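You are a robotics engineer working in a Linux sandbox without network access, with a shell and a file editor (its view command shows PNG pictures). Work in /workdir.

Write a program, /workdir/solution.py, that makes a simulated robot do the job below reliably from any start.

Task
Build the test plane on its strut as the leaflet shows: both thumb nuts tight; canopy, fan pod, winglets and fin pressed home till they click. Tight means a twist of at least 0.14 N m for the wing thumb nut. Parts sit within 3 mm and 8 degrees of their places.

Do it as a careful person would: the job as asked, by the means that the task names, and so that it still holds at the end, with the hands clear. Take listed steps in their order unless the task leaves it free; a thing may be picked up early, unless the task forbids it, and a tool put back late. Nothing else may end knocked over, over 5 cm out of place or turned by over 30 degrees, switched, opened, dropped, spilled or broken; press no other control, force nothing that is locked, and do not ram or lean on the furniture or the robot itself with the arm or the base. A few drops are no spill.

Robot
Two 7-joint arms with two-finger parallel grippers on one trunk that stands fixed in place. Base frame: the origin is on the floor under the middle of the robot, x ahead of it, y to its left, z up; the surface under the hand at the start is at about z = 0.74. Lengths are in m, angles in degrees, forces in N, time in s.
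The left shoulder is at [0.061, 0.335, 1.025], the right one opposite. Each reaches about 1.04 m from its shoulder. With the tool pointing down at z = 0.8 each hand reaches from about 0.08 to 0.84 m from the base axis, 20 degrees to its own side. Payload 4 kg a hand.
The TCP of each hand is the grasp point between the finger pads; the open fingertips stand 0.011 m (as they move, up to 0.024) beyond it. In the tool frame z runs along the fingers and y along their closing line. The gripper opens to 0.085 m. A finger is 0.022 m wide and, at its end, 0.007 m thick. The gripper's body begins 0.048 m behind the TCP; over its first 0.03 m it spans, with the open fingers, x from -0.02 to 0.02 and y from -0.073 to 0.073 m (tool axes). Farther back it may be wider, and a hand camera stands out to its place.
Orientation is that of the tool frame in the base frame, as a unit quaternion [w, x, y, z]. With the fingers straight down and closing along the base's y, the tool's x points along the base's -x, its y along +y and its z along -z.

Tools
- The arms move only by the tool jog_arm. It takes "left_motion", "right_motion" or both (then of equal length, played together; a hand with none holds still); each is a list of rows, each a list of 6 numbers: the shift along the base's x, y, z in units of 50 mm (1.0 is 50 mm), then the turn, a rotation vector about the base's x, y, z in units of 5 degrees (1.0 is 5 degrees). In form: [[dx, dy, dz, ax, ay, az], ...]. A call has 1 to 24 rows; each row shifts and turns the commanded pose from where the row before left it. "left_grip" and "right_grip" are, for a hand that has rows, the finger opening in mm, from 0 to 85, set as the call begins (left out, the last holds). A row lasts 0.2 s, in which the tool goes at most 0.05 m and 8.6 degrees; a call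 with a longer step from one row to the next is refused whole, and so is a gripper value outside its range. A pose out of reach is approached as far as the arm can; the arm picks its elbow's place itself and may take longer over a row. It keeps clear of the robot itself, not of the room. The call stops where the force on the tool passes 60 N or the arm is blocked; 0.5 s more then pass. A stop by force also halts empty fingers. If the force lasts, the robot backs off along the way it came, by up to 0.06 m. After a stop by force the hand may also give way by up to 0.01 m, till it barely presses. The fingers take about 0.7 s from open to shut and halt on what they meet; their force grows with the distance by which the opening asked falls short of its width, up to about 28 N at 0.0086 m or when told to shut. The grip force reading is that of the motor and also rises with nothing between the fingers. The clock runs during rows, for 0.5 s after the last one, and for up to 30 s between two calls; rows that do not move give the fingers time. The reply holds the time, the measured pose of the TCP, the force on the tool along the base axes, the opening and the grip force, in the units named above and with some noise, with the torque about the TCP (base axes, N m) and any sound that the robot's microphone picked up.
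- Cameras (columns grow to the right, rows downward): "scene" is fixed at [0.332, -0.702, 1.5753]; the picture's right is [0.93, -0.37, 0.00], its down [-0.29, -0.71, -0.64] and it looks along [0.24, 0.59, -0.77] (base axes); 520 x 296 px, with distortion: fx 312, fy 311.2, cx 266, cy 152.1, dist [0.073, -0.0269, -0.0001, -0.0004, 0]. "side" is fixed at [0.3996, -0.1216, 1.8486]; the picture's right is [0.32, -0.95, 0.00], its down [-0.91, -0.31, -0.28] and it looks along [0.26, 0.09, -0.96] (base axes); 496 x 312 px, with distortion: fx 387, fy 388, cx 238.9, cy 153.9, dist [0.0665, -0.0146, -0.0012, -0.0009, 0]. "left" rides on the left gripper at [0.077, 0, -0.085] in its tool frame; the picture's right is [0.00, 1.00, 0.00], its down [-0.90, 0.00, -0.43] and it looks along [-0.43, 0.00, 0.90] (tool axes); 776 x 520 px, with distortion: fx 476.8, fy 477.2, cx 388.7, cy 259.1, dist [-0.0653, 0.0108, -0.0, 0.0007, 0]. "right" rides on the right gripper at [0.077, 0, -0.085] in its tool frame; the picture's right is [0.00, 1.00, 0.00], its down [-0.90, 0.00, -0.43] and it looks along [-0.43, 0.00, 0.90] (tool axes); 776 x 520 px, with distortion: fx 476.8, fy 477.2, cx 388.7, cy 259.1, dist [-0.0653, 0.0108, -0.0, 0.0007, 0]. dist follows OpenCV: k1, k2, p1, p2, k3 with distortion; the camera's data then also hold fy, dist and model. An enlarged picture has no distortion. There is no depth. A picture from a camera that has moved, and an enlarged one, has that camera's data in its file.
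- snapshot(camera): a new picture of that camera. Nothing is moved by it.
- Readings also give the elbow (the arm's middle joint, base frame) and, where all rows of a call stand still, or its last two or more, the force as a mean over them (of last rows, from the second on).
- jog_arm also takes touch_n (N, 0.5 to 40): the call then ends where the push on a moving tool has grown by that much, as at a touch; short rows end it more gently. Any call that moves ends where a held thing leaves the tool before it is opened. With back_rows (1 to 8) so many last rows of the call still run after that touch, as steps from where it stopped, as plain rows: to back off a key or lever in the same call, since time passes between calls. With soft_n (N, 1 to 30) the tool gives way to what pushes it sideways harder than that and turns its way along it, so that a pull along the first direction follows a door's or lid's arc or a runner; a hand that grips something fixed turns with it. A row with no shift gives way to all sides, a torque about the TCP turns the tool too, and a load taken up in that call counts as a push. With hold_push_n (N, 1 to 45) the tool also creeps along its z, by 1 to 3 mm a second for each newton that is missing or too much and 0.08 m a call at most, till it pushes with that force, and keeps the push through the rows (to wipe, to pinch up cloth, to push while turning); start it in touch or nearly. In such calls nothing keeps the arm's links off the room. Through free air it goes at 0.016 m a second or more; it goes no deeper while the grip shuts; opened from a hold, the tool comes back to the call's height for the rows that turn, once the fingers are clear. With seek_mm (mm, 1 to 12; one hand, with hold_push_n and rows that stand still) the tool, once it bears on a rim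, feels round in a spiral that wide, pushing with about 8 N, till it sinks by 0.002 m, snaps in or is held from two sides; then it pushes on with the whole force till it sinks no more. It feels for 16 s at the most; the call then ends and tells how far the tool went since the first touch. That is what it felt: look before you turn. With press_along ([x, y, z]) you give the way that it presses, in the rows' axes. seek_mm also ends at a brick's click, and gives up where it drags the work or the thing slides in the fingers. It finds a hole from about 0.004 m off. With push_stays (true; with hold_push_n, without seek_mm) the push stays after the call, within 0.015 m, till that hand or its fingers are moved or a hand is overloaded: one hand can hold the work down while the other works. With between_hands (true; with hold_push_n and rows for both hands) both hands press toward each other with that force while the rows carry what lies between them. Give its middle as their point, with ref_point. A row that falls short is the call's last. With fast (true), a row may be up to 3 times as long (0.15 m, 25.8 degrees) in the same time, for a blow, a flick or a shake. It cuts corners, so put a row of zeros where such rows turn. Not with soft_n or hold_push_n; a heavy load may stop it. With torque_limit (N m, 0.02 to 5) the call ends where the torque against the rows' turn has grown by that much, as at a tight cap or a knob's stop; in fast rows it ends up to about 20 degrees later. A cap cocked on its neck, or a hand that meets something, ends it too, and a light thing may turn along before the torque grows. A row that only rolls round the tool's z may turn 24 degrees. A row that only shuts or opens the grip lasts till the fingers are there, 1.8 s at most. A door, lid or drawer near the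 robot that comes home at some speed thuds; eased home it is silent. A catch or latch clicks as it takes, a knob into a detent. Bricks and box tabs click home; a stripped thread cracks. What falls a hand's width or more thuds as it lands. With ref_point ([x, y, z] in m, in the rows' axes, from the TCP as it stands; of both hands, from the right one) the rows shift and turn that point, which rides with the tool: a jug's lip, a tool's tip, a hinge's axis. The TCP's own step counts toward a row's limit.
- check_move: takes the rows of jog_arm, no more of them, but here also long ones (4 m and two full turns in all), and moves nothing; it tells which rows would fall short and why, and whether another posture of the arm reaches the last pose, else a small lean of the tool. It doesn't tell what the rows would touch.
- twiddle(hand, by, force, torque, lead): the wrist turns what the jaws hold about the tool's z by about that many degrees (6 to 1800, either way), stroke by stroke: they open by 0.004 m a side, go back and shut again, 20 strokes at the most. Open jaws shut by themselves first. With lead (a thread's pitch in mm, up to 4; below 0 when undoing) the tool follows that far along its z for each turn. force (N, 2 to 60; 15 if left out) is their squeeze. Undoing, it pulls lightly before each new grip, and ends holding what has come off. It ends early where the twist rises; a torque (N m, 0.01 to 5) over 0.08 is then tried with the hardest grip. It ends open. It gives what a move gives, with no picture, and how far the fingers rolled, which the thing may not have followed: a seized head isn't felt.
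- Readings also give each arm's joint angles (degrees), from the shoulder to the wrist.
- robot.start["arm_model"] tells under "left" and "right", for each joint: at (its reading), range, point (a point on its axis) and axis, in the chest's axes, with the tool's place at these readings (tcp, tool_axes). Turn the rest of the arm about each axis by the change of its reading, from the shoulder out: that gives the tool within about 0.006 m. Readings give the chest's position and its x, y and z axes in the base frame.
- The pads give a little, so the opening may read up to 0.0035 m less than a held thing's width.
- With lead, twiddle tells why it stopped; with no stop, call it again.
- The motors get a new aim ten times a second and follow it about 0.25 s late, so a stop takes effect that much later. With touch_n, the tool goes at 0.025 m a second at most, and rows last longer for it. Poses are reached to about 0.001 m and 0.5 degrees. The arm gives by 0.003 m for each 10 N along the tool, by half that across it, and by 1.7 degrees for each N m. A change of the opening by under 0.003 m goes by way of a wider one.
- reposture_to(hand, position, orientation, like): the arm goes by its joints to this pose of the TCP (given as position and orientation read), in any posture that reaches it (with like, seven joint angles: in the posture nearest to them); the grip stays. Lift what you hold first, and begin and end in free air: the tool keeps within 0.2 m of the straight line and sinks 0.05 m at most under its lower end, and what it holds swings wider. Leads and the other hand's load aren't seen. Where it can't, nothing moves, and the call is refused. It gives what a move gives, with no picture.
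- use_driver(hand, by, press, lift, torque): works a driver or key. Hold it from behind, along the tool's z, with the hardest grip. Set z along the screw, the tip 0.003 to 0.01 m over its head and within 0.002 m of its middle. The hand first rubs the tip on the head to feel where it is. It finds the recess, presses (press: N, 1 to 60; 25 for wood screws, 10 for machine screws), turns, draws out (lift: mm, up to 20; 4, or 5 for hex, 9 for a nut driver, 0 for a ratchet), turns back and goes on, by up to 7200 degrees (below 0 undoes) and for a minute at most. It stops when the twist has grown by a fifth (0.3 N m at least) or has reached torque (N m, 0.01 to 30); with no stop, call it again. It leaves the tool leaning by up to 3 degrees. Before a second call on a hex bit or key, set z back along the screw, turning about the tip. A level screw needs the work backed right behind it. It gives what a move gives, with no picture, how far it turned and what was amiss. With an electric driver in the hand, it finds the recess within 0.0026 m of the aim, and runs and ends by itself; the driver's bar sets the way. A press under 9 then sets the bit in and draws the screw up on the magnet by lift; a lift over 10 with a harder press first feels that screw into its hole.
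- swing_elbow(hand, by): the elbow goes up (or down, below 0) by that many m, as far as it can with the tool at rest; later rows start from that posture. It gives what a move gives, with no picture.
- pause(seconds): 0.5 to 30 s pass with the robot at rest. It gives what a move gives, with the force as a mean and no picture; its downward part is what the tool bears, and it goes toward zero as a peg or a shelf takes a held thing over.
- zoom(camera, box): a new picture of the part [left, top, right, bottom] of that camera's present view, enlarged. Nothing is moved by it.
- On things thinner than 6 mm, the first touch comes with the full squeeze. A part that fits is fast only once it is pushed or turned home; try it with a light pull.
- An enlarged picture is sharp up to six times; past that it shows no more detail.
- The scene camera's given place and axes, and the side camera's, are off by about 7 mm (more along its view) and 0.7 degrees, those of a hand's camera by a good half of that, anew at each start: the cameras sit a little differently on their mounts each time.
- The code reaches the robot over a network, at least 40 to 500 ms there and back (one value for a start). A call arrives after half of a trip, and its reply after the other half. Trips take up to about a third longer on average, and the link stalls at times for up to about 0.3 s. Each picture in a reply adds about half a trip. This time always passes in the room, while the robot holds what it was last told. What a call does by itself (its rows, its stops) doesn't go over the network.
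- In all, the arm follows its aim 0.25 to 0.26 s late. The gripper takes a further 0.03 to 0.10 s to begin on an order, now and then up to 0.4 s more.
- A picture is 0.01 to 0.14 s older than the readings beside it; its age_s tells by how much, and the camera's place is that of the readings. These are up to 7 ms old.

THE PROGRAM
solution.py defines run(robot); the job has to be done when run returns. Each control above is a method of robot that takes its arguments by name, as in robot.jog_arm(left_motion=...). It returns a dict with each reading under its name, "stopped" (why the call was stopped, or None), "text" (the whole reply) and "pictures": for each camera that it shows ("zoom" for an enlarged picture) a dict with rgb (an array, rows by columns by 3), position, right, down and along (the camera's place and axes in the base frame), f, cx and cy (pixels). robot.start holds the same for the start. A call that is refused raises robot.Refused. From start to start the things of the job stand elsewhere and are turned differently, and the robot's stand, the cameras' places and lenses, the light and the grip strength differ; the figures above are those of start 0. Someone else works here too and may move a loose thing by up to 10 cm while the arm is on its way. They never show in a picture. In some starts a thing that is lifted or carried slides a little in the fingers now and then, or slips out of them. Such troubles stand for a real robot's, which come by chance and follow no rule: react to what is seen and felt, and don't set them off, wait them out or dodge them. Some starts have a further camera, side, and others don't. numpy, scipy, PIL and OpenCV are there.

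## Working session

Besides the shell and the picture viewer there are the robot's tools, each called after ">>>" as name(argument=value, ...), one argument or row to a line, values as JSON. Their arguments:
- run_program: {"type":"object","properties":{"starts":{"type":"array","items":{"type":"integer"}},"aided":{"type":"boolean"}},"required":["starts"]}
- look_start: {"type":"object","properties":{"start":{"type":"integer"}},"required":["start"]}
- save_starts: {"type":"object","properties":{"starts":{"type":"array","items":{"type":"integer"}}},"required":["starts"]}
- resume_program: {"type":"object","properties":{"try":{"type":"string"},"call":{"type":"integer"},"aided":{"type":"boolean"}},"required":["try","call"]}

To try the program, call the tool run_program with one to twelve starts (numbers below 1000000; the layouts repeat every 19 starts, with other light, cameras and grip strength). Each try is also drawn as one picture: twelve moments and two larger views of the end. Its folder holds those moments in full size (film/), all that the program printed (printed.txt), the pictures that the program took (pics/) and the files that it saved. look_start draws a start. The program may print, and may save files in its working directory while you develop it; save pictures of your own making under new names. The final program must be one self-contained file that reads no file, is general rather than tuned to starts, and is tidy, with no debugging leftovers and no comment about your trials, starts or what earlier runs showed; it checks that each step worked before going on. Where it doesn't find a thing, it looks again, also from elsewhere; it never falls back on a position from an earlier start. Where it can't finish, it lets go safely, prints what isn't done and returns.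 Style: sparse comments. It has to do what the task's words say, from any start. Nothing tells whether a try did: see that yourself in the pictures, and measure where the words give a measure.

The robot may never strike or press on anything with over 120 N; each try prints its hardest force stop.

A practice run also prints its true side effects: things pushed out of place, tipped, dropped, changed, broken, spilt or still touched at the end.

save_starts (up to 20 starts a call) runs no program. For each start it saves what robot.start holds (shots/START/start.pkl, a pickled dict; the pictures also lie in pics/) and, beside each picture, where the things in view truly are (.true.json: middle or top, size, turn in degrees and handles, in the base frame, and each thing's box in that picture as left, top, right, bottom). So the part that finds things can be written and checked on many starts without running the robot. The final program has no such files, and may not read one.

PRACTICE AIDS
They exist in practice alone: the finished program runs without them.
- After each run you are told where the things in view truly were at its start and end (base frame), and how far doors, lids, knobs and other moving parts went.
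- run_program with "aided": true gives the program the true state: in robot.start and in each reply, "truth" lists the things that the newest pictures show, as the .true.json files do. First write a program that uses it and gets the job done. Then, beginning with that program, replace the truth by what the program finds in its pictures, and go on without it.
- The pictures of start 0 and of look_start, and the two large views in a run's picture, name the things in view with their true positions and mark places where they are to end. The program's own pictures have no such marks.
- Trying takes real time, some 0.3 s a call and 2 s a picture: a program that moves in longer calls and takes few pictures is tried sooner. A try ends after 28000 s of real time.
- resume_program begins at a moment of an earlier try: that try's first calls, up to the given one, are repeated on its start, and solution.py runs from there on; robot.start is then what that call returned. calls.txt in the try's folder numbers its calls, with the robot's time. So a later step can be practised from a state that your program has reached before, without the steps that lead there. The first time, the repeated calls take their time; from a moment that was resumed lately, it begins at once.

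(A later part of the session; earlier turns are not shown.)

```bash
cd /workdir && cat src/d_hand.py src/e_scene.py
```

```text
# ------------------------------------------------------------------ motion

class Trouble(Exception):
    """A step did not work; it may be tried again."""


STILL = [0.0] * 6
TRAVEL_Z, STEEPEST = 0.97, 72


def rows_between(A, B, speed=48 * MM):
    shift, spin = B[:3, 3] - A[:3, 3], rotvec(B[:3, :3] @ A[:3, :3].T)
    if norm(shift) < 1e-5 and norm(spin) < 0.01:
        return []
    n = int(np.ceil(max(norm(shift) / speed, norm(spin) / 8.4)))
    return [[float(v) for v in np.r_[shift / n / 0.05, spin / n / 5]]] * n


def nearest_on(path, point):
    spots = [a + (b - a) * np.clip((point - a) @ (b - a) / (norm(b - a) ** 2 + 1e-12), 0, 1) for a, b in zip(path, path[1:])]
    return min(spots, key=lambda spot: norm(spot - point))


class Hand:
    """One arm with its gripper and camera. `aim` follows the commanded pose of the tool."""
    UPPER, FORE, WRIST = 0.4210, 0.3145, 0.3095

    def __init__(self, robot, side, start):
        self.robot, self.side = robot, side
        model = start["arm_model"][side]
        joints = apply(pose(start["chest position"], np.array(start["chest axes"]).T), model["point"])
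        self.mirror = -np.sign(model["axis"][0][2])
        self.shoulder = np.r_[joints[0, :2], joints[1, 2]]
        self.home = pose(self.shoulder + [0.24, 0, 0.03], UPRIGHT)
        self.mount, self.offset = np.eye(4), np.zeros(3)
        self.lens = View(start["pictures"][side], self.mount)
        self.heard, self.holding = [], False
        self.take(robot.start)
        self.aim, self.aim_known = self.at, False

    def arm(self, T):
        """From the shoulder to the wrist, for one pose or many."""
        return T[..., :3, 3] - self.WRIST * T[..., :3, 2] - self.shoulder

    def spare(self, T):
        """By how much the arm could stretch further."""
        return self.UPPER + self.FORE - norm(self.arm(T))

    def posture(self, T):
        """The joint angles with the elbow up, and whether the arm can take them."""
        x, y, z = np.moveaxis(self.arm(T), -1, 0)
        a, b = self.UPPER, self.FORE
        c = np.clip(np.sqrt(x * x + y * y + z * z), 0.29, a + b - 1e-6)
        pan = np.arctan2(y, x)
        lean = np.arccos(np.clip(z / c, -1, 1)) - np.arccos((a * a + c * c - b * b) / (2 * a * c))
        bend = np.pi - np.arccos((a * a + b * b - c * c) / (2 * a * b))
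        M = Rotation.from_euler("zy", np.stack([-pan, -lean - bend], -1)).as_matrix() @ T[..., :3, :3]
        joints = np.degrees(np.stack([-pan, lean, 0 * pan, bend, np.arctan2(M[..., 1, 2], M[..., 0, 2]),
                                      np.arccos(M[..., 2, 2]), np.arctan2(-M[..., 2, 1], M[..., 2, 0])], -1))
        able = np.all(np.abs(joints[..., 4:] - [0, 62.5, 0]) < [110, 50.5, 145], -1) & (c > 0.3) & (self.spare(T) > 0)
        return joints * np.resize([self.mirror, 1], 7), able

    def within_reach(self, T, spare=6 * MM):
        """The pose, drawn towards the shoulder as far as the arm's length demands."""
        arm, T = self.arm(T), T.copy()
        room = np.sqrt(np.maximum((self.UPPER + self.FORE - spare) ** 2 - arm[..., 2] ** 2, 0))
        T[..., :2, 3] += arm[..., :2] * np.minimum(room / norm(arm[..., :2]) - 1, 0)[..., None]
        return T

    def overhead(self, T):
        T = T.copy()
        T[..., 2, 3] = np.maximum(T[..., 2, 3], TRAVEL_Z)
        return self.within_reach(T, 20 * MM)

    def strain(self, T):
        """What it costs the arm to work at a pose; infinite where it cannot."""
        spare, arm, tilt = self.spare(T), self.arm(T), np.degrees(np.arccos(np.clip(-T[..., 2, 2], -1, 1)))
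        inwards = -np.sign(self.shoulder[1]) * np.degrees(np.arctan2(arm[..., 1], arm[..., 0]))
        able = (spare > 7 * MM) & (tilt < STEEPEST) & (inwards > -70) & (inwards < 58)
        able &= self.posture(T)[1] & self.posture(self.overhead(T))[1]
        return np.where(able, tilt / 50 + 15 * np.maximum(0.025 - spare, 0) + np.maximum(inwards - 35, 0) / 100, np.inf)

    def take(self, reply):
        self.reply = reply
        w, x, y, z = reply[self.side + "_orientation"]
        self.at = pose(reply[self.side + "_position"] - self.offset, Rotation.from_quat([x, y, z, w]).as_matrix())
        self.opening = reply[self.side + "_grip_width"] / MM
        self.joints = np.array(reply[self.side + "_joint angles"])
        self.force = np.array(reply[self.side + "_ft_force"])
        self.heard += [line[7:] for line in reply["text"].splitlines() if line.startswith("heard: ")]
        return reply

    def jog(self, rows, grip=None, **options):
        for i in range(0, len(rows), 24):
            options[self.side + "_motion"] = rows[i:i + 24]
            if grip is not None:
                options[self.side + "_grip"], self.holding = float(np.clip(grip, 0, 85)), grip == 0
            if self.take(self.robot.jog_arm(**options))["stopped"]:
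                break

    def follow(self, legs, grip=None, rest=1, **options):
        """Goes through (pose, step length) pairs on straight lines; tells whether it got to the last."""
        poses = [self.aim] + [T for T, _ in legs]
        rows = [row for A, (B, speed) in zip(poses, legs) for row in rows_between(A, B, speed)]
        self.jog(rows + [STILL] * max(rest, not rows), grip, **options)
        distance, turning = apart(self.at, poses[-1])
        if "on the row's line" in self.reply["text"]:
            self.aim = pose(nearest_on([T[:3, 3] for T in poses], self.at[:3, 3]), self.at[:3, :3])
        elif self.reply["stopped"] or "out of reach" in self.reply["text"]:
            self.aim, self.aim_known = self.at, False
        else:
            self.aim = poses[-1].copy()
            if norm(self.force) < 3:
                self.aim[:3, :3] = turn(rotvec(self.at[:3, :3] @ self.aim[:3, :3].T), 0.3) @ self.aim[:3, :3]
        return not self.reply["stopped"] and distance < 7 * MM and turning < 2.5

    def line(self, T, speed=25 * MM, **options):
        return self.follow([(T, speed)], **options)

    def home_in(self, T, tolerance):
        """Every move ends a little off its aim, so tiny ones follow until one ends close enough."""
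        for _ in range(4):
            if apart(self.at, T)[0] > tolerance:
                self.follow([(shifted(T, 0.3 * MM * EZ), 2 * MM), (T, 2 * MM)], rest=0)

    def grip(self, opening):
        self.jog([STILL], opening)

    def push(self, direction, force, **options):
        self.jog([STILL] * 6, hold_push_n=force, press_along=direction.tolist(), **options)
        self.aim, self.aim_known = self.at, False

    def roll(self, degrees, grip, **options):
        """Sets the fingers, then turns the tool about its own axis; tells whether it got all the way."""
        n = int(abs(degrees) / 23) + 1
        self.jog([STILL] * 2 + [STILL[:3] + (self.aim[:3, 2] * degrees / n / 5).tolist()] * n, grip, **options)
        self.aim = self.at if self.reply["stopped"] else self.aim @ pose(R=turn(EZ, degrees))
        return not self.reply["stopped"]

    def twist(self, torque):
        """Gives what is between the fingers up to a quarter turn; tells whether it met the torque."""
        reply = self.take(self.robot.twiddle(hand=self.side, by=90, lead=THREAD_PITCH / MM, torque=torque))
        self.aim, self.aim_known = self.at, False
        return "torque asked" in reply["text"]

    def reposture(self, T):
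        x, y, z, w = Rotation.from_matrix(T[:3, :3]).as_quat()
        joints, able = self.posture(T)
        like = {"like": joints.tolist()} if able else {}
        try:
            self.take(self.robot.reposture_to(hand=self.side, position=(T[:3, 3] + self.offset).tolist(),
                                              orientation=[w, x, y, z], **like))
        except self.robot.Refused as error:
            raise Trouble(f"the {self.side} arm finds no way") from error
        self.aim_known = not self.reply["stopped"]
        self.aim = T if self.aim_known else self.at

    def crossing(self, A, B):
        """Poses from A to B, turning the way round that keeps the last joint within its range."""
        x, y, z, w = Rotation.from_matrix(B[:3, :3] @ A[:3, :3].T).as_quat()
        yaw = np.degrees(2 * np.arctan2(z, w))
        lean = rotvec(turn(EZ, -yaw) @ B[:3, :3] @ A[:3, :3].T)
        (before, usual), after = self.posture(A), self.posture(B)[0]
        expected = heading(self.arm(B)) - heading(self.arm(A)) - self.mirror * (after - (before if usual else self.joints))[6]
        yaw += 360 * np.round((expected - yaw) / 360)
        n = int(np.ceil(max(1, norm(B[:3, 3] - A[:3, 3]) / 0.044, np.hypot(yaw, norm(lean)) / 8.2)))
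        return [self.within_reach(pose(A[:3, 3] + u * (B - A)[:3, 3], turn(EZ, u * yaw) @ turn(lean, u) @ A[:3, :3]))
                for u in np.arange(1, n + 1) / n]

    def travel(self, way_in, way_out=(), grip=None):
        """Leaves by one list of poses, crosses at the travelling height and comes in by another."""
        start, end = self.overhead(([self.aim] + list(way_out))[-1]), self.overhead(way_in[0])
        legs = [(T, 15 * MM) for T in way_out] + [(start, 35 * MM)] + [(T, 48 * MM) for T in self.crossing(start, end)]
        arrived = self.follow(legs, grip, rest=0)
        if self.reply["stopped"] or self.at[2, 3] < TRAVEL_Z - 0.05:
            raise Trouble(f"the {self.side} hand was stopped on its way")
        if not (arrived and self.aim_known and abs(self.joints[2]) < 18):
            self.reposture(end)
        if apart(end, way_in[-1])[0] > 0.1 * MM and not self.follow([(T, 30 * MM) for T in way_in]):
            raise Trouble(f"the {self.side} hand does not get there")

    def picture(self, target=None, radius=0.0):
        """A view of the hand's camera, enlarged around the target if there is one."""
        if target is None:
            picture = self.robot.snapshot(camera=self.side)["pictures"][self.side]
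        else:
            lens = self.lens
            lens.stated = self.at @ CAMERA_IN_TOOL
            share = radius * lens.f[0] / norm(target - lens.T[:3, 3]) / (lens.size[1] / 2)
            half = lens.size / 2 * np.clip(share, 0.25, 1)
            centre = np.clip(lens.project(target), half, lens.size - half)
            reply = self.robot.zoom(camera=self.side, box=[int(v) for v in np.r_[centre - half, centre + half]])
            picture = reply["pictures"]["zoom"]
        view = View(picture, self.mount)
        view.stated = shifted(view.stated, -self.offset)
        view.blockers = [(gripper(round(self.opening), False), self.at)]
        return view

    def viewpoint(self, target, distance, yaw, lean=0):
        """A pose from which the camera looks at the target, leaning outwards as far as needed."""
        outwards = unit(cross(target - self.shoulder, EZ))
        for more in range(0, 61, 5):
            R = turn(outwards, more) @ turn(EZ, yaw) @ UPRIGHT @ turn(EY, lean)
            T = pose(target - R @ apply(CAMERA_IN_TOOL, EZ * distance), R)
            if self.spare(T) > 0.03 and self.strain(T) < np.inf:
                return T
        return None


# ------------------------------------------------------------------- scene

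ON_TABLE = np.array([5e-3, 5e-3, 2e-4, 1e-5, 1e-5, 0.15])
IN_RACK = np.array([1e-3, 1e-3, 2e-4, 0.01, 0.01, 0.01])
ANY_WAY = np.array([5e-3, 5e-3, 8e-3, 0.2, 0.2, 0.1])
PROPPED = {"wing", "tailplane"}
ROUND = {"thumb nut", "aerial"}
TWO_ENDED = {"servo", "canopy", "wing", "tailplane", "fan pod"}
RACK_SLOTS = [(kind, pose([0, y * MM, z * MM]))
              for kind, y, z in (("fin", 0, 4.8), ("winglet", -44.5, 11), ("winglet", -88, 11), ("aerial", -130, 8))]
RACK_DEPTH, KIT_RADIUS = 14 * MM, 0.62


class Part:
    """`T` is None while it is lost or in a hand; `views` show it where it is; `depth` is how far it is in a slot."""

    def __init__(self, kind):
        self.kind, self.shape = kind, SHAPES[kind]
        self.mounted, self.hold = False, None
        self.lose(None)

    @property
    def centre(self):
        return apply(self.T, self.shape.middle)

    def lose(self, near):
        self.T, self.views, self.last_seen, self.depth, self.studied = None, [], near, 0.0, False


def shown_share(view, shape, T, others):
    points = apply(T, shape.skin[::len(shape.skin) // 40 + 1])
    return 1 - view.hidden(points, others).mean()


def best_views(views, shape, T, others, most=4):
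    merits = [shown_share(v, shape, T, others) ** 2 * np.sqrt(v.f[0] / norm(T[:3, 3] - v.T[:3, 3])) for v in views]
    return [views[i] for i in np.argsort(merits)[::-1][:most] if merits[i] > 2]


def sweep(view, free, shape, colours, point, up, level):
    """Poses on one face that agree with a patch of colour, the best first."""
    guesses = [onto_blob(view, free, shape, shape.resting(up, yaw, point, level), colours, point)
               for yaw in np.arange(0, 360, 6 if shape.radius > 0.1 else 15)]
    return sorted(((likeness([(view, free)], shape, T)[0], T) for T in guesses), key=lambda g: -g[0])


def find_fuselage(views):
    sights = [(view, view.uncovered([])) for view in views]
    level = TABLE_Z + DECK_HEIGHT
    guesses = [pose(point - turn(EZ, yaw) @ [0.093, 0, 0], turn(EZ, yaw)) for view, free in sights
               for area, point in blobs(view, free, ["wood"], level, False) if 2e-3 < area < 5e-3 for yaw in range(0, 360, 6)]
    scores = [likeness(sights, FUSELAGE, T, False)[0] for T in guesses]
    return guesses[np.argmax(scores)] if max(scores, default=0) > 0.55 else None


def calibrate(views, T):
    """Fits the fuselage and the mount of the camera that took the views."""
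    mount, best = views[0].mount, None
    for shift in [0 * EX] + [s * 6 * MM * axis for axis in (EX, EY, EZ) for s in (1, -1)]:
        mount[:] = pose(shift)
        fit = fit_edges(views, FUSELAGE, T, [5e-3, 5e-3, 3e-4, 1e-5, 1e-5, 0.02],
                        [16, 13, 10, 8, 6, 5, 4, 3, 2, 1.5, 1, 1], mount_slack=np.repeat([4e-3, 8e-3], 3))
        if best is None or fit.score > best[0].score:
            best = fit, mount.copy()
        if fit.score > 0.53:
            break
    mount[:] = best[1]
    return best[0]


class Floor:
    """Where bare mat was seen, and how high the unknown things beside it may be."""
    CELL, CORNER, SIZE = 4 * MM, np.array([0.1, -1.1]), (290, 600)

    def __init__(self, views, known):
        cells = np.moveaxis(np.indices(self.SIZE), 0, -1) * self.CELL + self.CORNER
        self.points = np.dstack([cells, np.full(self.SIZE, TABLE_Z)])
        self.bare, taken = np.zeros((2,) + self.SIZE, bool)
        for view in views:
            pixels = view.project(self.points)
            seen = view.inside(pixels) & (norm(self.points - view.T[:3, 3]) < 0.9)
            x, y = pixels[seen].round().astype(int).T
            mat = view.colours == CODE["mat"]
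            light = view.tones(0.7)[..., 0]
            sure = mat & (light > np.median(light[mat]) - 0.35) if mat.any() else mat
            self.bare[seen] |= cv2.erode(sure.astype(np.uint8), np.ones((3, 3)))[y, x] > 0
            taken[seen] |= (view.uncovered(known) & ~mat)[y, x]
        taken = cv2.morphologyEx((taken & ~self.bare).astype(np.uint8), cv2.MORPH_OPEN, np.ones((2, 2))) > 0
        self.raise_over(taken)

    def raise_over(self, taken):
        # A thing may rise away from the robot as steeply as the leaflet does; past the mat's ends there may be a wall.
        depth = np.cumsum(taken, 0)
        depth -= np.maximum.accumulate(depth * self.bare, 0)
        height = taken * (16 * MM + 1.45 * self.CELL * np.maximum(depth - 4, 0)) * (np.cumsum(self.bare, 0) > 0)
        height[:, self.bare.sum(0) < 10] = 1
        self.top = TABLE_Z + cv2.dilate(height, np.ones((3, 3)))

    def cell(self, points):
        index = np.clip(np.round((points[..., :2] - self.CORNER) / self.CELL), 0, np.array(self.SIZE) - 1).astype(int)
        return index[..., 0], index[..., 1]

    def gap_under(self, points):
        return (points[:, 2] - self.top[self.cell(points)]).min()

    def room(self, things):
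        """For each cell, the distance to the nearest that is not bare mat."""
        bare = (self.bare & (self.top <= TABLE_Z)).astype(np.uint8)
        for shape, T in things:
            for solid in shape.solids:
                cv2.fillConvexPoly(bare, cv2.convexHull(np.c_[self.cell(apply(T, solid.corners))[::-1]].astype(np.int32)), 0)
        return cv2.distanceTransform(bare, cv2.DIST_L2, 5) * self.CELL


class Scene:
    """What is known of the fuselage, the rack, the parts and the mat around them."""

    def __init__(self, plane, places):
        self.plane, self.rack, self.places, self.filled = plane, None, places, {}
        kinds = ["wing", "tailplane", "canopy", "battery", "fan pod", "servo", "servo", "receiver", "nose weight",
                 "thumb nut", "thumb nut"] + [kind for kind, _ in RACK_SLOTS]
        self.parts = [Part(kind) for kind in kinds]
        self.traces, self.floor = [], None

    def things(self, but=()):
        fixed = [(FUSELAGE, self.plane)] + [(RACK, self.rack)] * (self.rack is not None)
        return fixed + [(p.shape, p.T) for p in self.parts if p.T is not None and p not in but]

    def base(self, place):
        """The shape and pose of the thing that carries the place."""
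        if place.base is None:
            return FUSELAGE, self.plane
        part = self.filled.get(place.base)
        return SHAPES[place.base.kind], self.seat(place.base) if part is None else part.T

    def seat(self, place):
        return self.base(place)[1] @ place.T

    def planned(self, before=None):
        """The parts still to be mounted, in their places."""
        places = itertools.takewhile(lambda place: place is not before, self.places)
        return [(SHAPES[place.kind], self.seat(place)) for place in places if place not in self.filled]

    def settle(self, part, T, views, depth=0.0):
        part.T, part.views, part.depth = T, list(views), depth
        self.traces.append((part.shape, T))

    def find_rack(self, views):
        others = self.things()
        for view in views:
            free = view.uncovered(others)
            for area, point in blobs(view, free, ["dark", "red", "navy"], TABLE_Z + 17 * MM):
                if not 0.0095 < area < 0.02 or norm(point - self.plane[:3, 3]) > KIT_RADIUS:
                    continue
                score, T = sweep(view, free, RACK, ["dark"], point, EZ, TABLE_Z)[0]
                seen = best_views(views, RACK, T, others)
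                fit = fit_edges(seen, RACK, T, ON_TABLE, [10, 6, 4, 2, 1.5], others)
                if score > 0.5 and fit.score > 0.35:
                    sights = [(v, v.uncovered(others)) for v in seen]
                    self.rack = max(fit.T, turned(fit.T, turn(EZ, 180), apply(fit.T, RACK.middle)), key=lambda T: sum(
                        likeness(sights, SHAPES[kind], T @ slot, False)[0] for kind, slot in RACK_SLOTS))
                    return

    def find_racked(self, part, views):
        """Looks for the part in the slots of its kind that no other part fills."""
        others = self.things([part])
        for T in [self.rack @ slot for kind, slot in RACK_SLOTS if kind == part.kind and self.rack is not None]:
            seen = best_views(views, part.shape, T, others, 2)
            alike = likeness([(v, v.uncovered([t for t in others if t[0] is not RACK])) for v in seen], part.shape, T, False)[0]
            if alike > 0.4 and all(norm(P[:3, 3] - T[:3, 3]) > 0.02 for shape, P in others if shape is part.shape):
                return self.settle(part, T, views, RACK_DEPTH)

    def refit(self, part, T, views, reaches):
        others = self.things([part])
        if part.kind in PROPPED and not part.depth:
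            fit = fit_edges(views, part.shape, T, ANY_WAY, reaches, others)
            if angle(fit.T[:3, 2], EZ) > 6 or fit.T[2, 3] > TABLE_Z + 5 * MM:
                return fit
            T, reaches = part.shape.landed(fit.T, EZ), reaches[-4:]
        slack = (IN_RACK if part.depth else ON_TABLE) * np.r_[[1] * 5, part.kind not in ROUND or T[2, 2] ** 2 < 0.9]
        return fit_edges(views, part.shape, T, slack, reaches, others)

    def either_end(self, part, T, views, reaches):
        """The fits from the pose and from its half turn, the better first."""
        fit = self.refit(part, T, views, reaches)
        if part.kind not in TWO_ENDED or abs(fit.T[2, 2]) < 0.7:
            return fit, fit
        other = self.refit(part, turned(fit.T, turn(fit.T[:3, 2], 180), apply(fit.T, part.shape.middle)), views, reaches)
        return (fit, other) if fit.score >= other.score else (other, fit)

    def check(self, part, view):
        """Refines the part's pose from a close view; tells whether it is still there."""
        others = self.things([part])
        if shown_share(view, part.shape, part.T, others) < 0.3:
            return True
        earlier = best_views(part.views, part.shape, part.T, others, 2) if part.kind in PROPPED else []
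        fit = self.refit(part, part.T, [view] + earlier, [3, 2, 1.5, 1, 0.7])
        free = view.uncovered([thing for thing in others if not (part.depth and thing[0] in (RACK, FUSELAGE))])
        alike, area = likeness([(view, free)], part.shape, fit.T, not part.depth)
        if area > 60 * MM ** 2 and (alike < 0.5 or fit.score < 0.12):
            return False
        self.settle(part, fit.T, part.views + [view], part.depth)
        return True

    def aligned(self, place, view, others, but=()):
        """The pose of the place's base as this view shows it."""
        shape, T = self.base(place)
        mounted = [(p.shape, p.T) for p in self.parts if p.mounted and p not in but and p.shape is not shape]
        if place.base is None:
            return fit_edges([view], joined([(shape, T)] + mounted, T), T, [1e-3, 1e-3, 1e-4, 1e-5, 1e-5, 1e-3],
                             [2, 1.5, 1, 0.7], others).T
        return fit_edges([view], shape, T, [1e-3, 1e-3, 2e-4, 1e-5, 1e-5, 4e-3], [2.5, 1.5, 1, 0.7], others + mounted).T

    def in_place(self, part, place, view):
        """The part's pose in or just over its place, measured against the base; None if it is not to be seen there."""
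        seen = self.aligned(place, view, [(part.shape, part.T)], [part]) @ inv(self.base(place)[1])
        others = [(shape, seen @ P) for shape, P in self.things([part])]
        slack = [6e-4, 6e-4, 1e-3, 0.02, 0.02, 0.01 * (part.kind not in ROUND)]
        fits = [fit_edges([view], part.shape, shifted(seen @ part.T, lift * MM * EZ), slack, [2, 1.5, 1, 0.7], others)
                for lift in (0, 3, 6, 9)]
        fit = max(fits, key=lambda fit: fit.score + 0.12 * (fit is fits[0]))
        solid = [thing for thing in others if thing[0] is not self.base(place)[0]]
        alike = likeness([(view, view.uncovered(solid))], part.shape, fit.T, False)[0]
        return inv(seen) @ fit.T if fit.score > 0.35 and fit.count > 15 and alike > 0.1 else None

    def recognise(self, part, views, fallen=False):
        """Looks for the part among the patches of colour that nothing else accounts for."""
        shape, others = part.shape, self.things([part])
        colours = {s.colour for s in shape.solids}
        free = {view: view.uncovered(others) for view in views}
        ups = shape.rests if fallen else [EZ]
        size = ConvexHull(shape.corners).area / 4
        seeds = [(abs(np.log(area / size)), view, point) for view in views
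                 for area, point in blobs(view, free[view], colours, TABLE_Z + 12 * MM)
                 if 0.25 < area / size < 2.5 and norm(point - self.plane[:3, 3]) < KIT_RADIUS]
        best, tried = (0, None), []
        for _, view, point in sorted(seeds, key=lambda seed: seed[0]):
            if sum(norm(point - p) < 0.02 for p in tried) > 1:
                continue
            tried.append(point)
            guesses = sorted((sweep(view, free[view], shape, colours, point, up, TABLE_Z)[0] for up in ups),
                             key=lambda g: -g[0])
            for score, T in guesses[:3]:
                if score < 0.4:
                    break
                seen = best_views(views, shape, T, others)
                reaches = [12, 9, 6, 4, 3, 2, 1.5, 1] if part.kind in PROPPED else [4, 3, 2, 1.5, 1]
                fit = self.either_end(part, T, seen, reaches)[0]
                alike = likeness([(v, free[v]) for v in seen], shape, fit.T)[0]
                if alike > 0.6 and alike + fit.score > best[0]:
                    best = alike + fit.score, fit.T
            if best[0] > 1.4:
                break
        if best[0] > 1.0:
            self.settle(part, best[1], views)
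```

```bash
cd /workdir && cat src/f_plan.py
```

```text
# ---------------------------------------------------------------- planning

# For each kind: the closing direction (degrees from its x), width, middle of the grip and a cost.
ALL_ROUND = range(0, 180, 15)
PINCHES = {
    "nose weight": [(90, 22, (0, 0, 13), 0), (0, 14, (0, 0, 13), 0.1)],
    "battery": [(90, 23, (0, 0, 17), 0), (0, 44, (0, 0, 17), 0.2)],
    "receiver": [(90, 24, (0, 0, 17), 0), (0, 14, (0, 0, 17), 0.1)],
    "servo": [(90, 11.8, (2, 0, 14), 0), (0, 32, (0, 0, 18), 1)] + [(a, 11.8, (5.5, 0, 32), 1.2) for a in (0, 90)],
    "canopy": [(90, 38, (x, 0, 11), abs(x) / 30) for x in (0, -25, 25)],
    "tailplane": [(0, 40.4, (0, y, 9), abs(y) / 24) for y in (0, 14, -14, 24, -24)],
    "wing": [(90, 18, (-2, 0, 20), 0), (0, 40.5, (-2.2, 0, 20), 0.4)],
    "thumb nut": [(a, 19.7, (0, 0, 12), 0) for a in ALL_ROUND],
    "winglet": [(90, 4, (-5, 0, 24), 0)],
    "fan pod": [(90, 30, (-2, 0, 31), 0), (0, 41.1, (0.5, 0, 31), 0.3)],
    "aerial": [(a, 9.8, (0, 0, 21), 0) for a in ALL_ROUND],
    "fin": [(90, 4, (-6, 0, 38), 0)],
}
# By how many degrees the closing line may be rolled and turned off a pinch when a part is only shifted.
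ASKEW = {"nose weight": (10, 45), "battery": (20, 45), "receiver": (10, 45), "servo": (10, 45), "canopy": (30, 15),
         "tailplane": (30, 15), "wing": (10, 15), "thumb nut": (20, 0), "fan pod": (0, 45)}
PAD = np.array([(s * x, 0, z) for s in (1, -1) for x, z in ((7, 9), (9.8, 7.8), (11, 5), (11, -28))]) * MM


class Place:
    """Where a part goes on its base (mm). It enters by `depth`, the pads keep `low` over the part's foot, and it
    is let go `short` of its place."""

    def __init__(self, kind, base, at, depth, low, short=0, spins=(0,), rolls=(0,), clicks=False):
        self.kind, self.base, self.T = kind, base, pose(np.array(at) * MM)
        self.depth, self.low, self.short = depth * MM, low * MM, short * MM
        self.spins, self.rolls, self.clicks = spins, rolls, clicks


def leaflet():
    """The places in the order of the leaflet's steps."""
    either, round_ = (0, 180), range(0, 360, 30)
    tailplane = Place("tailplane", None, (TAIL_X, 0, 0), 8, 0.5)
    wing = Place("wing", None, (STUD_X, 0, 0), 22, 10)
    return [Place("nose weight", None, (127.35, 0, -13.7), 19, 12, 8.5, either),
            Place("battery", None, (93.05, 0, -13.7), 19, 17, 4, either),
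            Place("receiver", None, (58.8, 0, -13.7), 19, 17, 4, either),
            *[Place("servo", None, (x, 0, -15), 15, 17.5) for x in (-56.35, -92.4)],
            Place("canopy", None, (93.05, 0, 0), 16, 3, clicks=True),
            tailplane, wing,
            *[Place("thumb nut", None, (STUD_X, y, 9.2), 13, 3.5, 4.9, round_) for y in (STUD_Y, -STUD_Y)],
            *[Place("winglet", wing, (-4.1, y, 4.4), 6.3, 12, rolls=(0, 3, -3, 5, -5, 7, -7, 9, -9), clicks=True)
              for y in (141.2, -141.2)],
            Place("fan pod", wing, (-2.1, 0, 12.2), 10.4, 18, clicks=True),
            Place("aerial", None, (-117.5, 0, -9.6), 9.6, 12),
            Place("fin", tailplane, (0, 0, -7.9), 12.4, 22, clicks=True)]


class Grasp:
    """A pose of the tool in a part's frame. A grasp that is not `square` to the part only serves to shift it."""

    def __init__(self, T, width, cost, square=True):
        self.T, self.width, self.cost, self.square = T, width, cost, square

    def fitted(self, shape):
        """The grasp centred on what lies between the pads, if they would hold that."""
        if self.square:
            return self
        points = apply(inv(self.T), shape.skin) / MM - [0, 0, tip_beyond(self.width)]
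        held, beside = (points[within(points, [-9 - m, -42, -35], [9 + m, 42, m - 1.5])] for m in (0, 3))
        if not len(held):
            return None
        held, beside = (p[np.abs(p[:, 1]) < self.width / 2 + 12] for p in (held, beside))
        low, high = held[:, 1].min(initial=0), held[:, 1].max(initial=0)
        if not low < -2 < 2 < high or high - low < 0.6 * self.width or np.ptp(beside[:, 1]) > high - low + 2.5:
            return None
        if abs(held[held[:, 1] > high - 0.7, 2].mean() - held[held[:, 1] < low + 0.7, 2].mean()) > 0.7 * (high - low):
            return None
        shift = 0, (low + high) / 2, tip_beyond(self.width) - tip_beyond(high - low)
        return Grasp(self.T @ pose(np.array(shift) * MM), high - low, self.cost, False)


def grasps(part, ups, low=None, askew=((0, 0, 0),)):
    """The part's pinches at all leans. The pads keep off a table under each of `ups`, and over the level `low`."""
    floors = [(up, (part.shape.corners @ up).min() + 0.7 * MM) for up in ups] + [(EZ, low)] * (low is not None)
    leans = np.array([[turn(EY, lean) @ turn(EZ, flip) @ UPRIGHT for flip in (0, 180)] for lean in range(-180, 180, 5)])
    found = []
    for (direction, width, middle, cost), (roll, skew, slide) in itertools.product(PINCHES[part.kind], askew):
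        square = not (roll or skew or slide)
        R = turn(EZ, direction - 90 + skew) @ turn(EX, roll) @ leans[::2 - square].reshape(-1, 3, 3)
        R = R[np.all([-R[:, :, 2] @ up > np.cos(np.radians(STEEPEST)) for up, _ in floors], 0)]
        pads = np.vstack([PAD + EY * side * (width / 2 + 11) * MM for side in (1, -1)])
        at = (middle + slide * R[:, :, 0]) * MM
        for up, level in floors * 2:
            at += np.outer(np.maximum(level - at @ up - (up @ R @ pads.T).min(1), 0), up)
        at += R[:, :, 2] * (9 - tip_beyond(width)) * MM
        cost += abs(roll) / 25 + abs(skew) / 60 + abs(slide) / 15 + 0.5 * (not square)
        found += [Grasp(pose(p, r), width, cost, square) for p, r in zip(at, R)]
    return found


def steps(poses):
    """Poses along straight lines, closely spaced where the tool is low."""
    found = []
    for A, B in zip(poses, poses[1:]):
        n = int(norm(B[:3, 3] - A[:3, 3]) / (9 * MM if A[2, 3] < poses[0][2, 3] + 0.022 else 18 * MM)) + 1
        found += [shifted(A, (B - A)[:3, 3] * i / n) for i in range(1, n + 1)]
    return found


class Way:
    """Poses of the tool from a part outwards, with the opening of the fingers."""

    def __init__(self, poses, opening, cost):
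        self.poses, self.opening, self.cost = poses, opening, cost


class Space:
    """The room that the things leave for a hand and its load."""
    ROOMY = 5 * MM

    def __init__(self, things, floor):
        self.points = np.vstack([apply(T, shape.skin) for shape, T in things])
        self.floor = floor

    def gap(self, poses, shape, least, on_floor=None):
        """The least gap of the shape at poses that differ by shifts; the search ends once it is under `least`."""
        gap, R = self.ROOMY, poses[0][:3, :3]
        sample = shape.sample @ R.T
        if on_floor is not None and any(self.floor.gap_under(sample + T[:3, 3]) < on_floor for T in poses):
            return -1
        points, shifts = self.points @ R, np.array([T[:3, 3] for T in poses]) @ R
        points = points[within(points, shape.corners.min(0) + shifts.min(0) - gap, shape.corners.max(0) + shifts.max(0) + gap)]
        for solid in shape.solids:
            low, high = solid.corners.min(0), solid.corners.max(0)
            swept = points[within(points, low + shifts.min(0) - gap, high + shifts.max(0) + gap)]
            for shift in shifts if len(swept) else ():
                near = swept[within(swept, low + shift - gap, high + shift + gap)] - shift
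                gap = np.min((near @ solid.planes[:, :3].T + solid.planes[:, 3]).max(1), initial=gap)
                if gap < least:
                    return gap
        return gap

    def cramp(self, gap):
        return (1 - gap / self.ROOMY) ** 2

    def open_way(self, hand, T, width, extras=(14, 8)):
        """How open fingers get to and from a pose."""
        back, best = -T[:3, 2], None
        routes = [[0.07 * back]]
        if back[2] < 0.99:
            aside = unit(back * [1, 1, 0])
            routes += [[0.07 * EZ], [0.07 * aside + 4 * MM * EZ], [0.02 * back, 0.06 * aside + 0.03 * back]]
        if self.gap([T], gripper(round(width)), 0.2 * MM, 0.2 * MM) < 0.2 * MM:
            return None
        for (i, opening), (j, route) in itertools.product(enumerate(round(width + e) for e in extras), enumerate(routes)):
            cost = 0.3 * i + 0.1 * j
            if best is None or cost < best.cost:
                poses = [T, shifted(T, route[0] * 0.025 / norm(route[0]))] + [shifted(T, shift) for shift in route]
                poses = [T] + [hand.within_reach(P) for P in poses[1 + (len(route) > 1):]]
                gap = self.gap([T, *steps(poses + [hand.overhead(poses[-1])])], gripper(opening), 1 * MM, 0)
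                if gap >= 1 * MM and (best is None or cost + self.cramp(gap) < best.cost):
                    best = Way(poses, opening, cost + self.cramp(gap))
        return best

    def laden_way(self, hand, T, grasp, shape, depth=0.0):
        """How a held part gets clear: straight up, or a little up and then aside."""
        rise = max(depth, 3 * MM) + 4 * MM
        routes = [[(rise + 0.012) * EZ]]
        if not depth:
            sides = sorted((turn(EZ, a) @ EX for a in range(0, 360, 30)), key=lambda side: side @ T[:3, 2])
            routes += [[z * EZ, z * EZ + far * side] for far in (0.04, 0.08) for z in (0.02, 8 * MM) for side in sides]
        for i, route in enumerate(routes):
            poses = [T] + [shifted(T, shift) for shift in route]
            if min(map(hand.spare, poses)) < 4 * MM:
                continue
            path = steps(poses + [hand.overhead(poses[-1])])
            clear = [P @ inv(grasp.T) for P in path if P[2, 3] > poses[1][2, 3] - (1e-6 if i else 0.012)]
            gap = self.gap(clear, shape, 1.5 * MM, 0 if i else None)
            if gap >= 1.5 * MM:
                gap = min(gap + 2 * MM, self.gap(path, gripper(round(grasp.width)), 1 * MM, 0))
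                if gap >= 1 * MM:
                    return Way(poses, grasp.width, 0.4 * (i > 0) + 0.5 * self.cramp(gap))
        return None

    def visit(self, hand, grasp, shape, T, depth=0.0, extras=(14, 8)):
        """The ways with open and with laden fingers for a part that stands at T."""
        empty = self.open_way(hand, T @ grasp.T, grasp.width, extras)
        laden = empty and self.laden_way(hand, T @ grasp.T, grasp, shape, depth)
        return laden and (empty, laden)


class Move:
    """One carry by one hand: from where the part is to `goal`, which is a place or a spot on the mat."""

    def __init__(self, hand, grasp, pick, goal, put, cost, offset=None):
        self.hand, self.grasp, self.pick, self.goal, self.put, self.offset = hand, grasp, pick, goal, put, offset
        self.cost, self.landing = cost + sum(way.cost for way in pick + put), goal


class Planner:
    def __init__(self, scene, hands):
        self.scene, self.hands = scene, hands

    def space(self, part, without=(), extra=()):
        return Space(self.scene.things([part, *without]) + list(extra), self.scene.floor)

    def endings(self, part, place, up):
        """The grasps with which the arms can bring the part to its place, with the turn it then has there."""
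        seat = shifted(self.scene.seat(place), place.short * EZ)
        choice, found = [g for g in grasps(part, [up], place.low) if g.cost < 1], []
        for hand, roll, spin in itertools.product(self.hands, place.rolls, place.spins) if choice else ():
            offset = turned(pose(), turn(EX, roll) @ turn(EZ, spin), EZ * place.depth / 2)
            costs = hand.strain(seat @ offset @ np.array([g.T for g in choice])) + abs(roll) / 4
            found += [(cost + g.cost, hand, g, offset, seat @ offset) for cost, g in zip(costs, choice) if cost < np.inf]
        return sorted(found, key=lambda ending: ending[0])

    def rated(self, options, T):
        """(cost, hand, grasp, ...) tuples, in order of cost once the strain of taking the part at T is added."""
        found = []
        for hand in self.hands:
            own = [option for option in options if option[1] is hand]
            costs = hand.strain(T @ np.array([option[2].T for option in own])) if own else ()
            found += [(option[0] + cost, *option[1:]) for option, cost in zip(own, costs) if cost < np.inf]
        return sorted(found, key=lambda option: option[0])

    def direct(self, part, T, place, space, endings, limit=np.inf):
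        """The best single carry from T to the place, if there is one under the limit."""
        best, picks = None, {}
        for cost, hand, grasp, offset, goal in self.rated(endings, T):
            if cost >= limit:
                break
            if (hand, grasp) not in picks:
                picks[hand, grasp] = space.visit(hand, grasp, part.shape, T, part.depth)
            pick = picks[hand, grasp]
            put = pick and space.visit(hand, grasp, part.shape, goal, place.depth - place.short + 3 * MM, (8,))
            if put:
                move = Move(hand, grasp, pick, goal, put, cost, offset)
                if move.cost < limit:
                    best, limit = move, move.cost - 0.1
        return best

    def picks(self, part, space, up, most=6):
        """The best ways of lifting the part that let it be set down again with `up` upwards."""
        roll, skew = ASKEW.get(part.kind, (0, 0))
        ups, found = [part.T[2, :3]] + [up] * int(angle(part.T[2, :3], up) > 45), []
        ways = sorted(itertools.product(range(-roll, roll + 1, 10), range(-skew, skew + 1, 15), (0, 6, -6)), key=any)
        for askew in ways[:1], ways[1:]:
            options = [(g.cost + angle(g.T[:3, 2], -up) / 100, hand, g)
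                       for g in grasps(part, ups, None, askew) for hand in self.hands]
            for cost, hand, grasp in self.rated(options, part.T):
                if len(found) >= most and cost > min(pick[0] for pick in found):
                    break
                grasp = grasp.fitted(part.shape)
                pick = grasp and space.visit(hand, grasp, part.shape, part.T)
                if pick:
                    found.append((cost + pick[0].cost + pick[1].cost, hand, grasp, pick))
            if min((pick[0] for pick in found), default=9) < 1:
                break
        return sorted(found, key=lambda pick: pick[0])[:most]

    def spots(self, part, hand, towards):
        """Roomy spots on the mat in easy reach of the hand, those nearest to a point first."""
        floor = self.scene.floor
        room = floor.room(self.scene.things([part]) + self.scene.planned())[::5, ::5].ravel()
        points = floor.points[::5, ::5].reshape(-1, 3)
        need = 0.035 + min(part.shape.radius, 0.05)
        cost = norm(points - towards) + 4 * np.maximum(need + 0.03 - room, 0)
        cost[(room < need - 0.015) | (np.abs(norm(points[:, :2] - hand.shoulder[:2]) - 0.54) > 0.2)] = np.inf
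        for _ in range(8):
            if cost.min() < np.inf:
                point = points[cost.argmin()]
                cost[norm(points - point) < 0.05] = np.inf
                yield point

    def relay(self, part, place, without=()):
        """A carry to a spot on the mat from which the part gets to its place, or at least nearer to that."""
        space, seat = self.space(part, without), self.scene.seat(place)
        later = self.space(part, without, self.scene.planned(place))
        endings, lying = self.endings(part, place, EZ), part.T[2, :3]
        tilt, fallback = angle(lying, EZ), None
        for up in [EZ] + sorted((u for u in part.shape.rests if 5 < angle(u, EZ) < tilt - 45), key=lambda u: -u[2]):
            for cost, hand, grasp, pick in self.picks(part, space, up):
                carried, options = lying if angle(lying, up) < 45 and not grasp.square else up, []
                for i, point in enumerate(self.spots(part, hand, np.r_[0.5, seat[1, 3] / 2, TABLE_Z])):
                    goals = np.array([part.shape.resting(carried, yaw, point, TABLE_Z) for yaw in range(0, 360, 30)])
                    for goal, strain in zip(goals, hand.strain(goals @ grasp.T)):
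                        if strain < np.inf:
                            onward = self.rated(endings[:60], part.shape.landed(goal, up)) + [(9,)]
                            options.append((strain + onward[0][0] + i / 30, goal))
                for _, goal in sorted(options, key=lambda option: option[0])[:8]:
                    put = space.visit(hand, grasp, part.shape, goal, extras=(14,))
                    if put:
                        move = Move(hand, grasp, pick, goal, put, cost - pick[0].cost - pick[1].cost)
                        move.landing = part.shape.landed(goal, up)
                        onward = up is EZ and self.direct(part, move.landing, place, later, endings)
                        if onward:
                            move.cost += onward.cost
                            return move
                        if tilt > 45 or norm(goal[:3, 3] - part.T[:3, 3]) > 0.1:
                            fallback = fallback or move
            if fallback:
                fallback.cost += 9
                return fallback
        return None

    def next_move(self, part, place, without=()):
        endings = self.endings(part, place, part.T[2, :3])
        move = self.direct(part, part.T, place, self.space(part, without), endings)
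        if (move is None or move.cost > 2) and not part.depth:
            relay = self.relay(part, place, without)
            if relay and (move is None or relay.cost + 0.7 < move.cost):
                return relay
        return move

    def place_for(self, part):
        return next(p for p in self.scene.places if p.kind == part.kind and p not in self.scene.filled)

    def loose(self, point, radius):
        """The parts that lie within a radius of a point, the nearest first."""
        gaps = [(norm(apply(p.T, p.shape.sample)[:, :2] - point[:2]).min(), p) for p in self.scene.parts
                if p.T is not None and not p.mounted and not p.depth]
        return [p for gap, p in sorted(gaps, key=lambda pair: pair[0]) if gap < radius]

    def clearing(self, part, place):
        """A part to be shifted first, with its move: one that the mounted part would shut in."""
        seat = self.scene.seat(place)
        outline = apply(seat, part.shape.sample)
        for other in self.loose(seat[:3, 3], part.shape.radius + 0.09) if part.kind in PROPPED else ():
            if other is not part and norm(outline[:, :2] - other.centre[:2]).min() < 0.09:
                then = self.picks(other, self.space(other, [part], [(part.shape, seat)]), EZ, 1)
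                if then and then[0][0] < 0.8:
                    continue
                now = self.picks(other, self.space(other), EZ, 1)
                move = now and (not then or then[0][0] > now[0][0] + 0.4) and self.relay(other, self.place_for(other))
                if move:
                    return other, move
        return None

    def choose(self, place):
        """The part to be moved next for this place, with its move."""
        parts = [p for p in self.scene.parts if p.kind == place.kind and p.T is not None and not p.mounted]
        moves = [(part, move) for part in parts for move in [self.next_move(part, place)] if move]
        if moves:
            part, move = min(moves, key=lambda pair: pair[1].cost)
            return (move.offset is not None and self.clearing(part, place)) or (part, move)
        for part in parts:
            for other in self.loose(part.centre, part.shape.radius + 0.08):
                if other is not part and self.next_move(part, place, [other]):
                    move = self.relay(other, self.place_for(other))
                    if move:
                        return other, move
        return None
```

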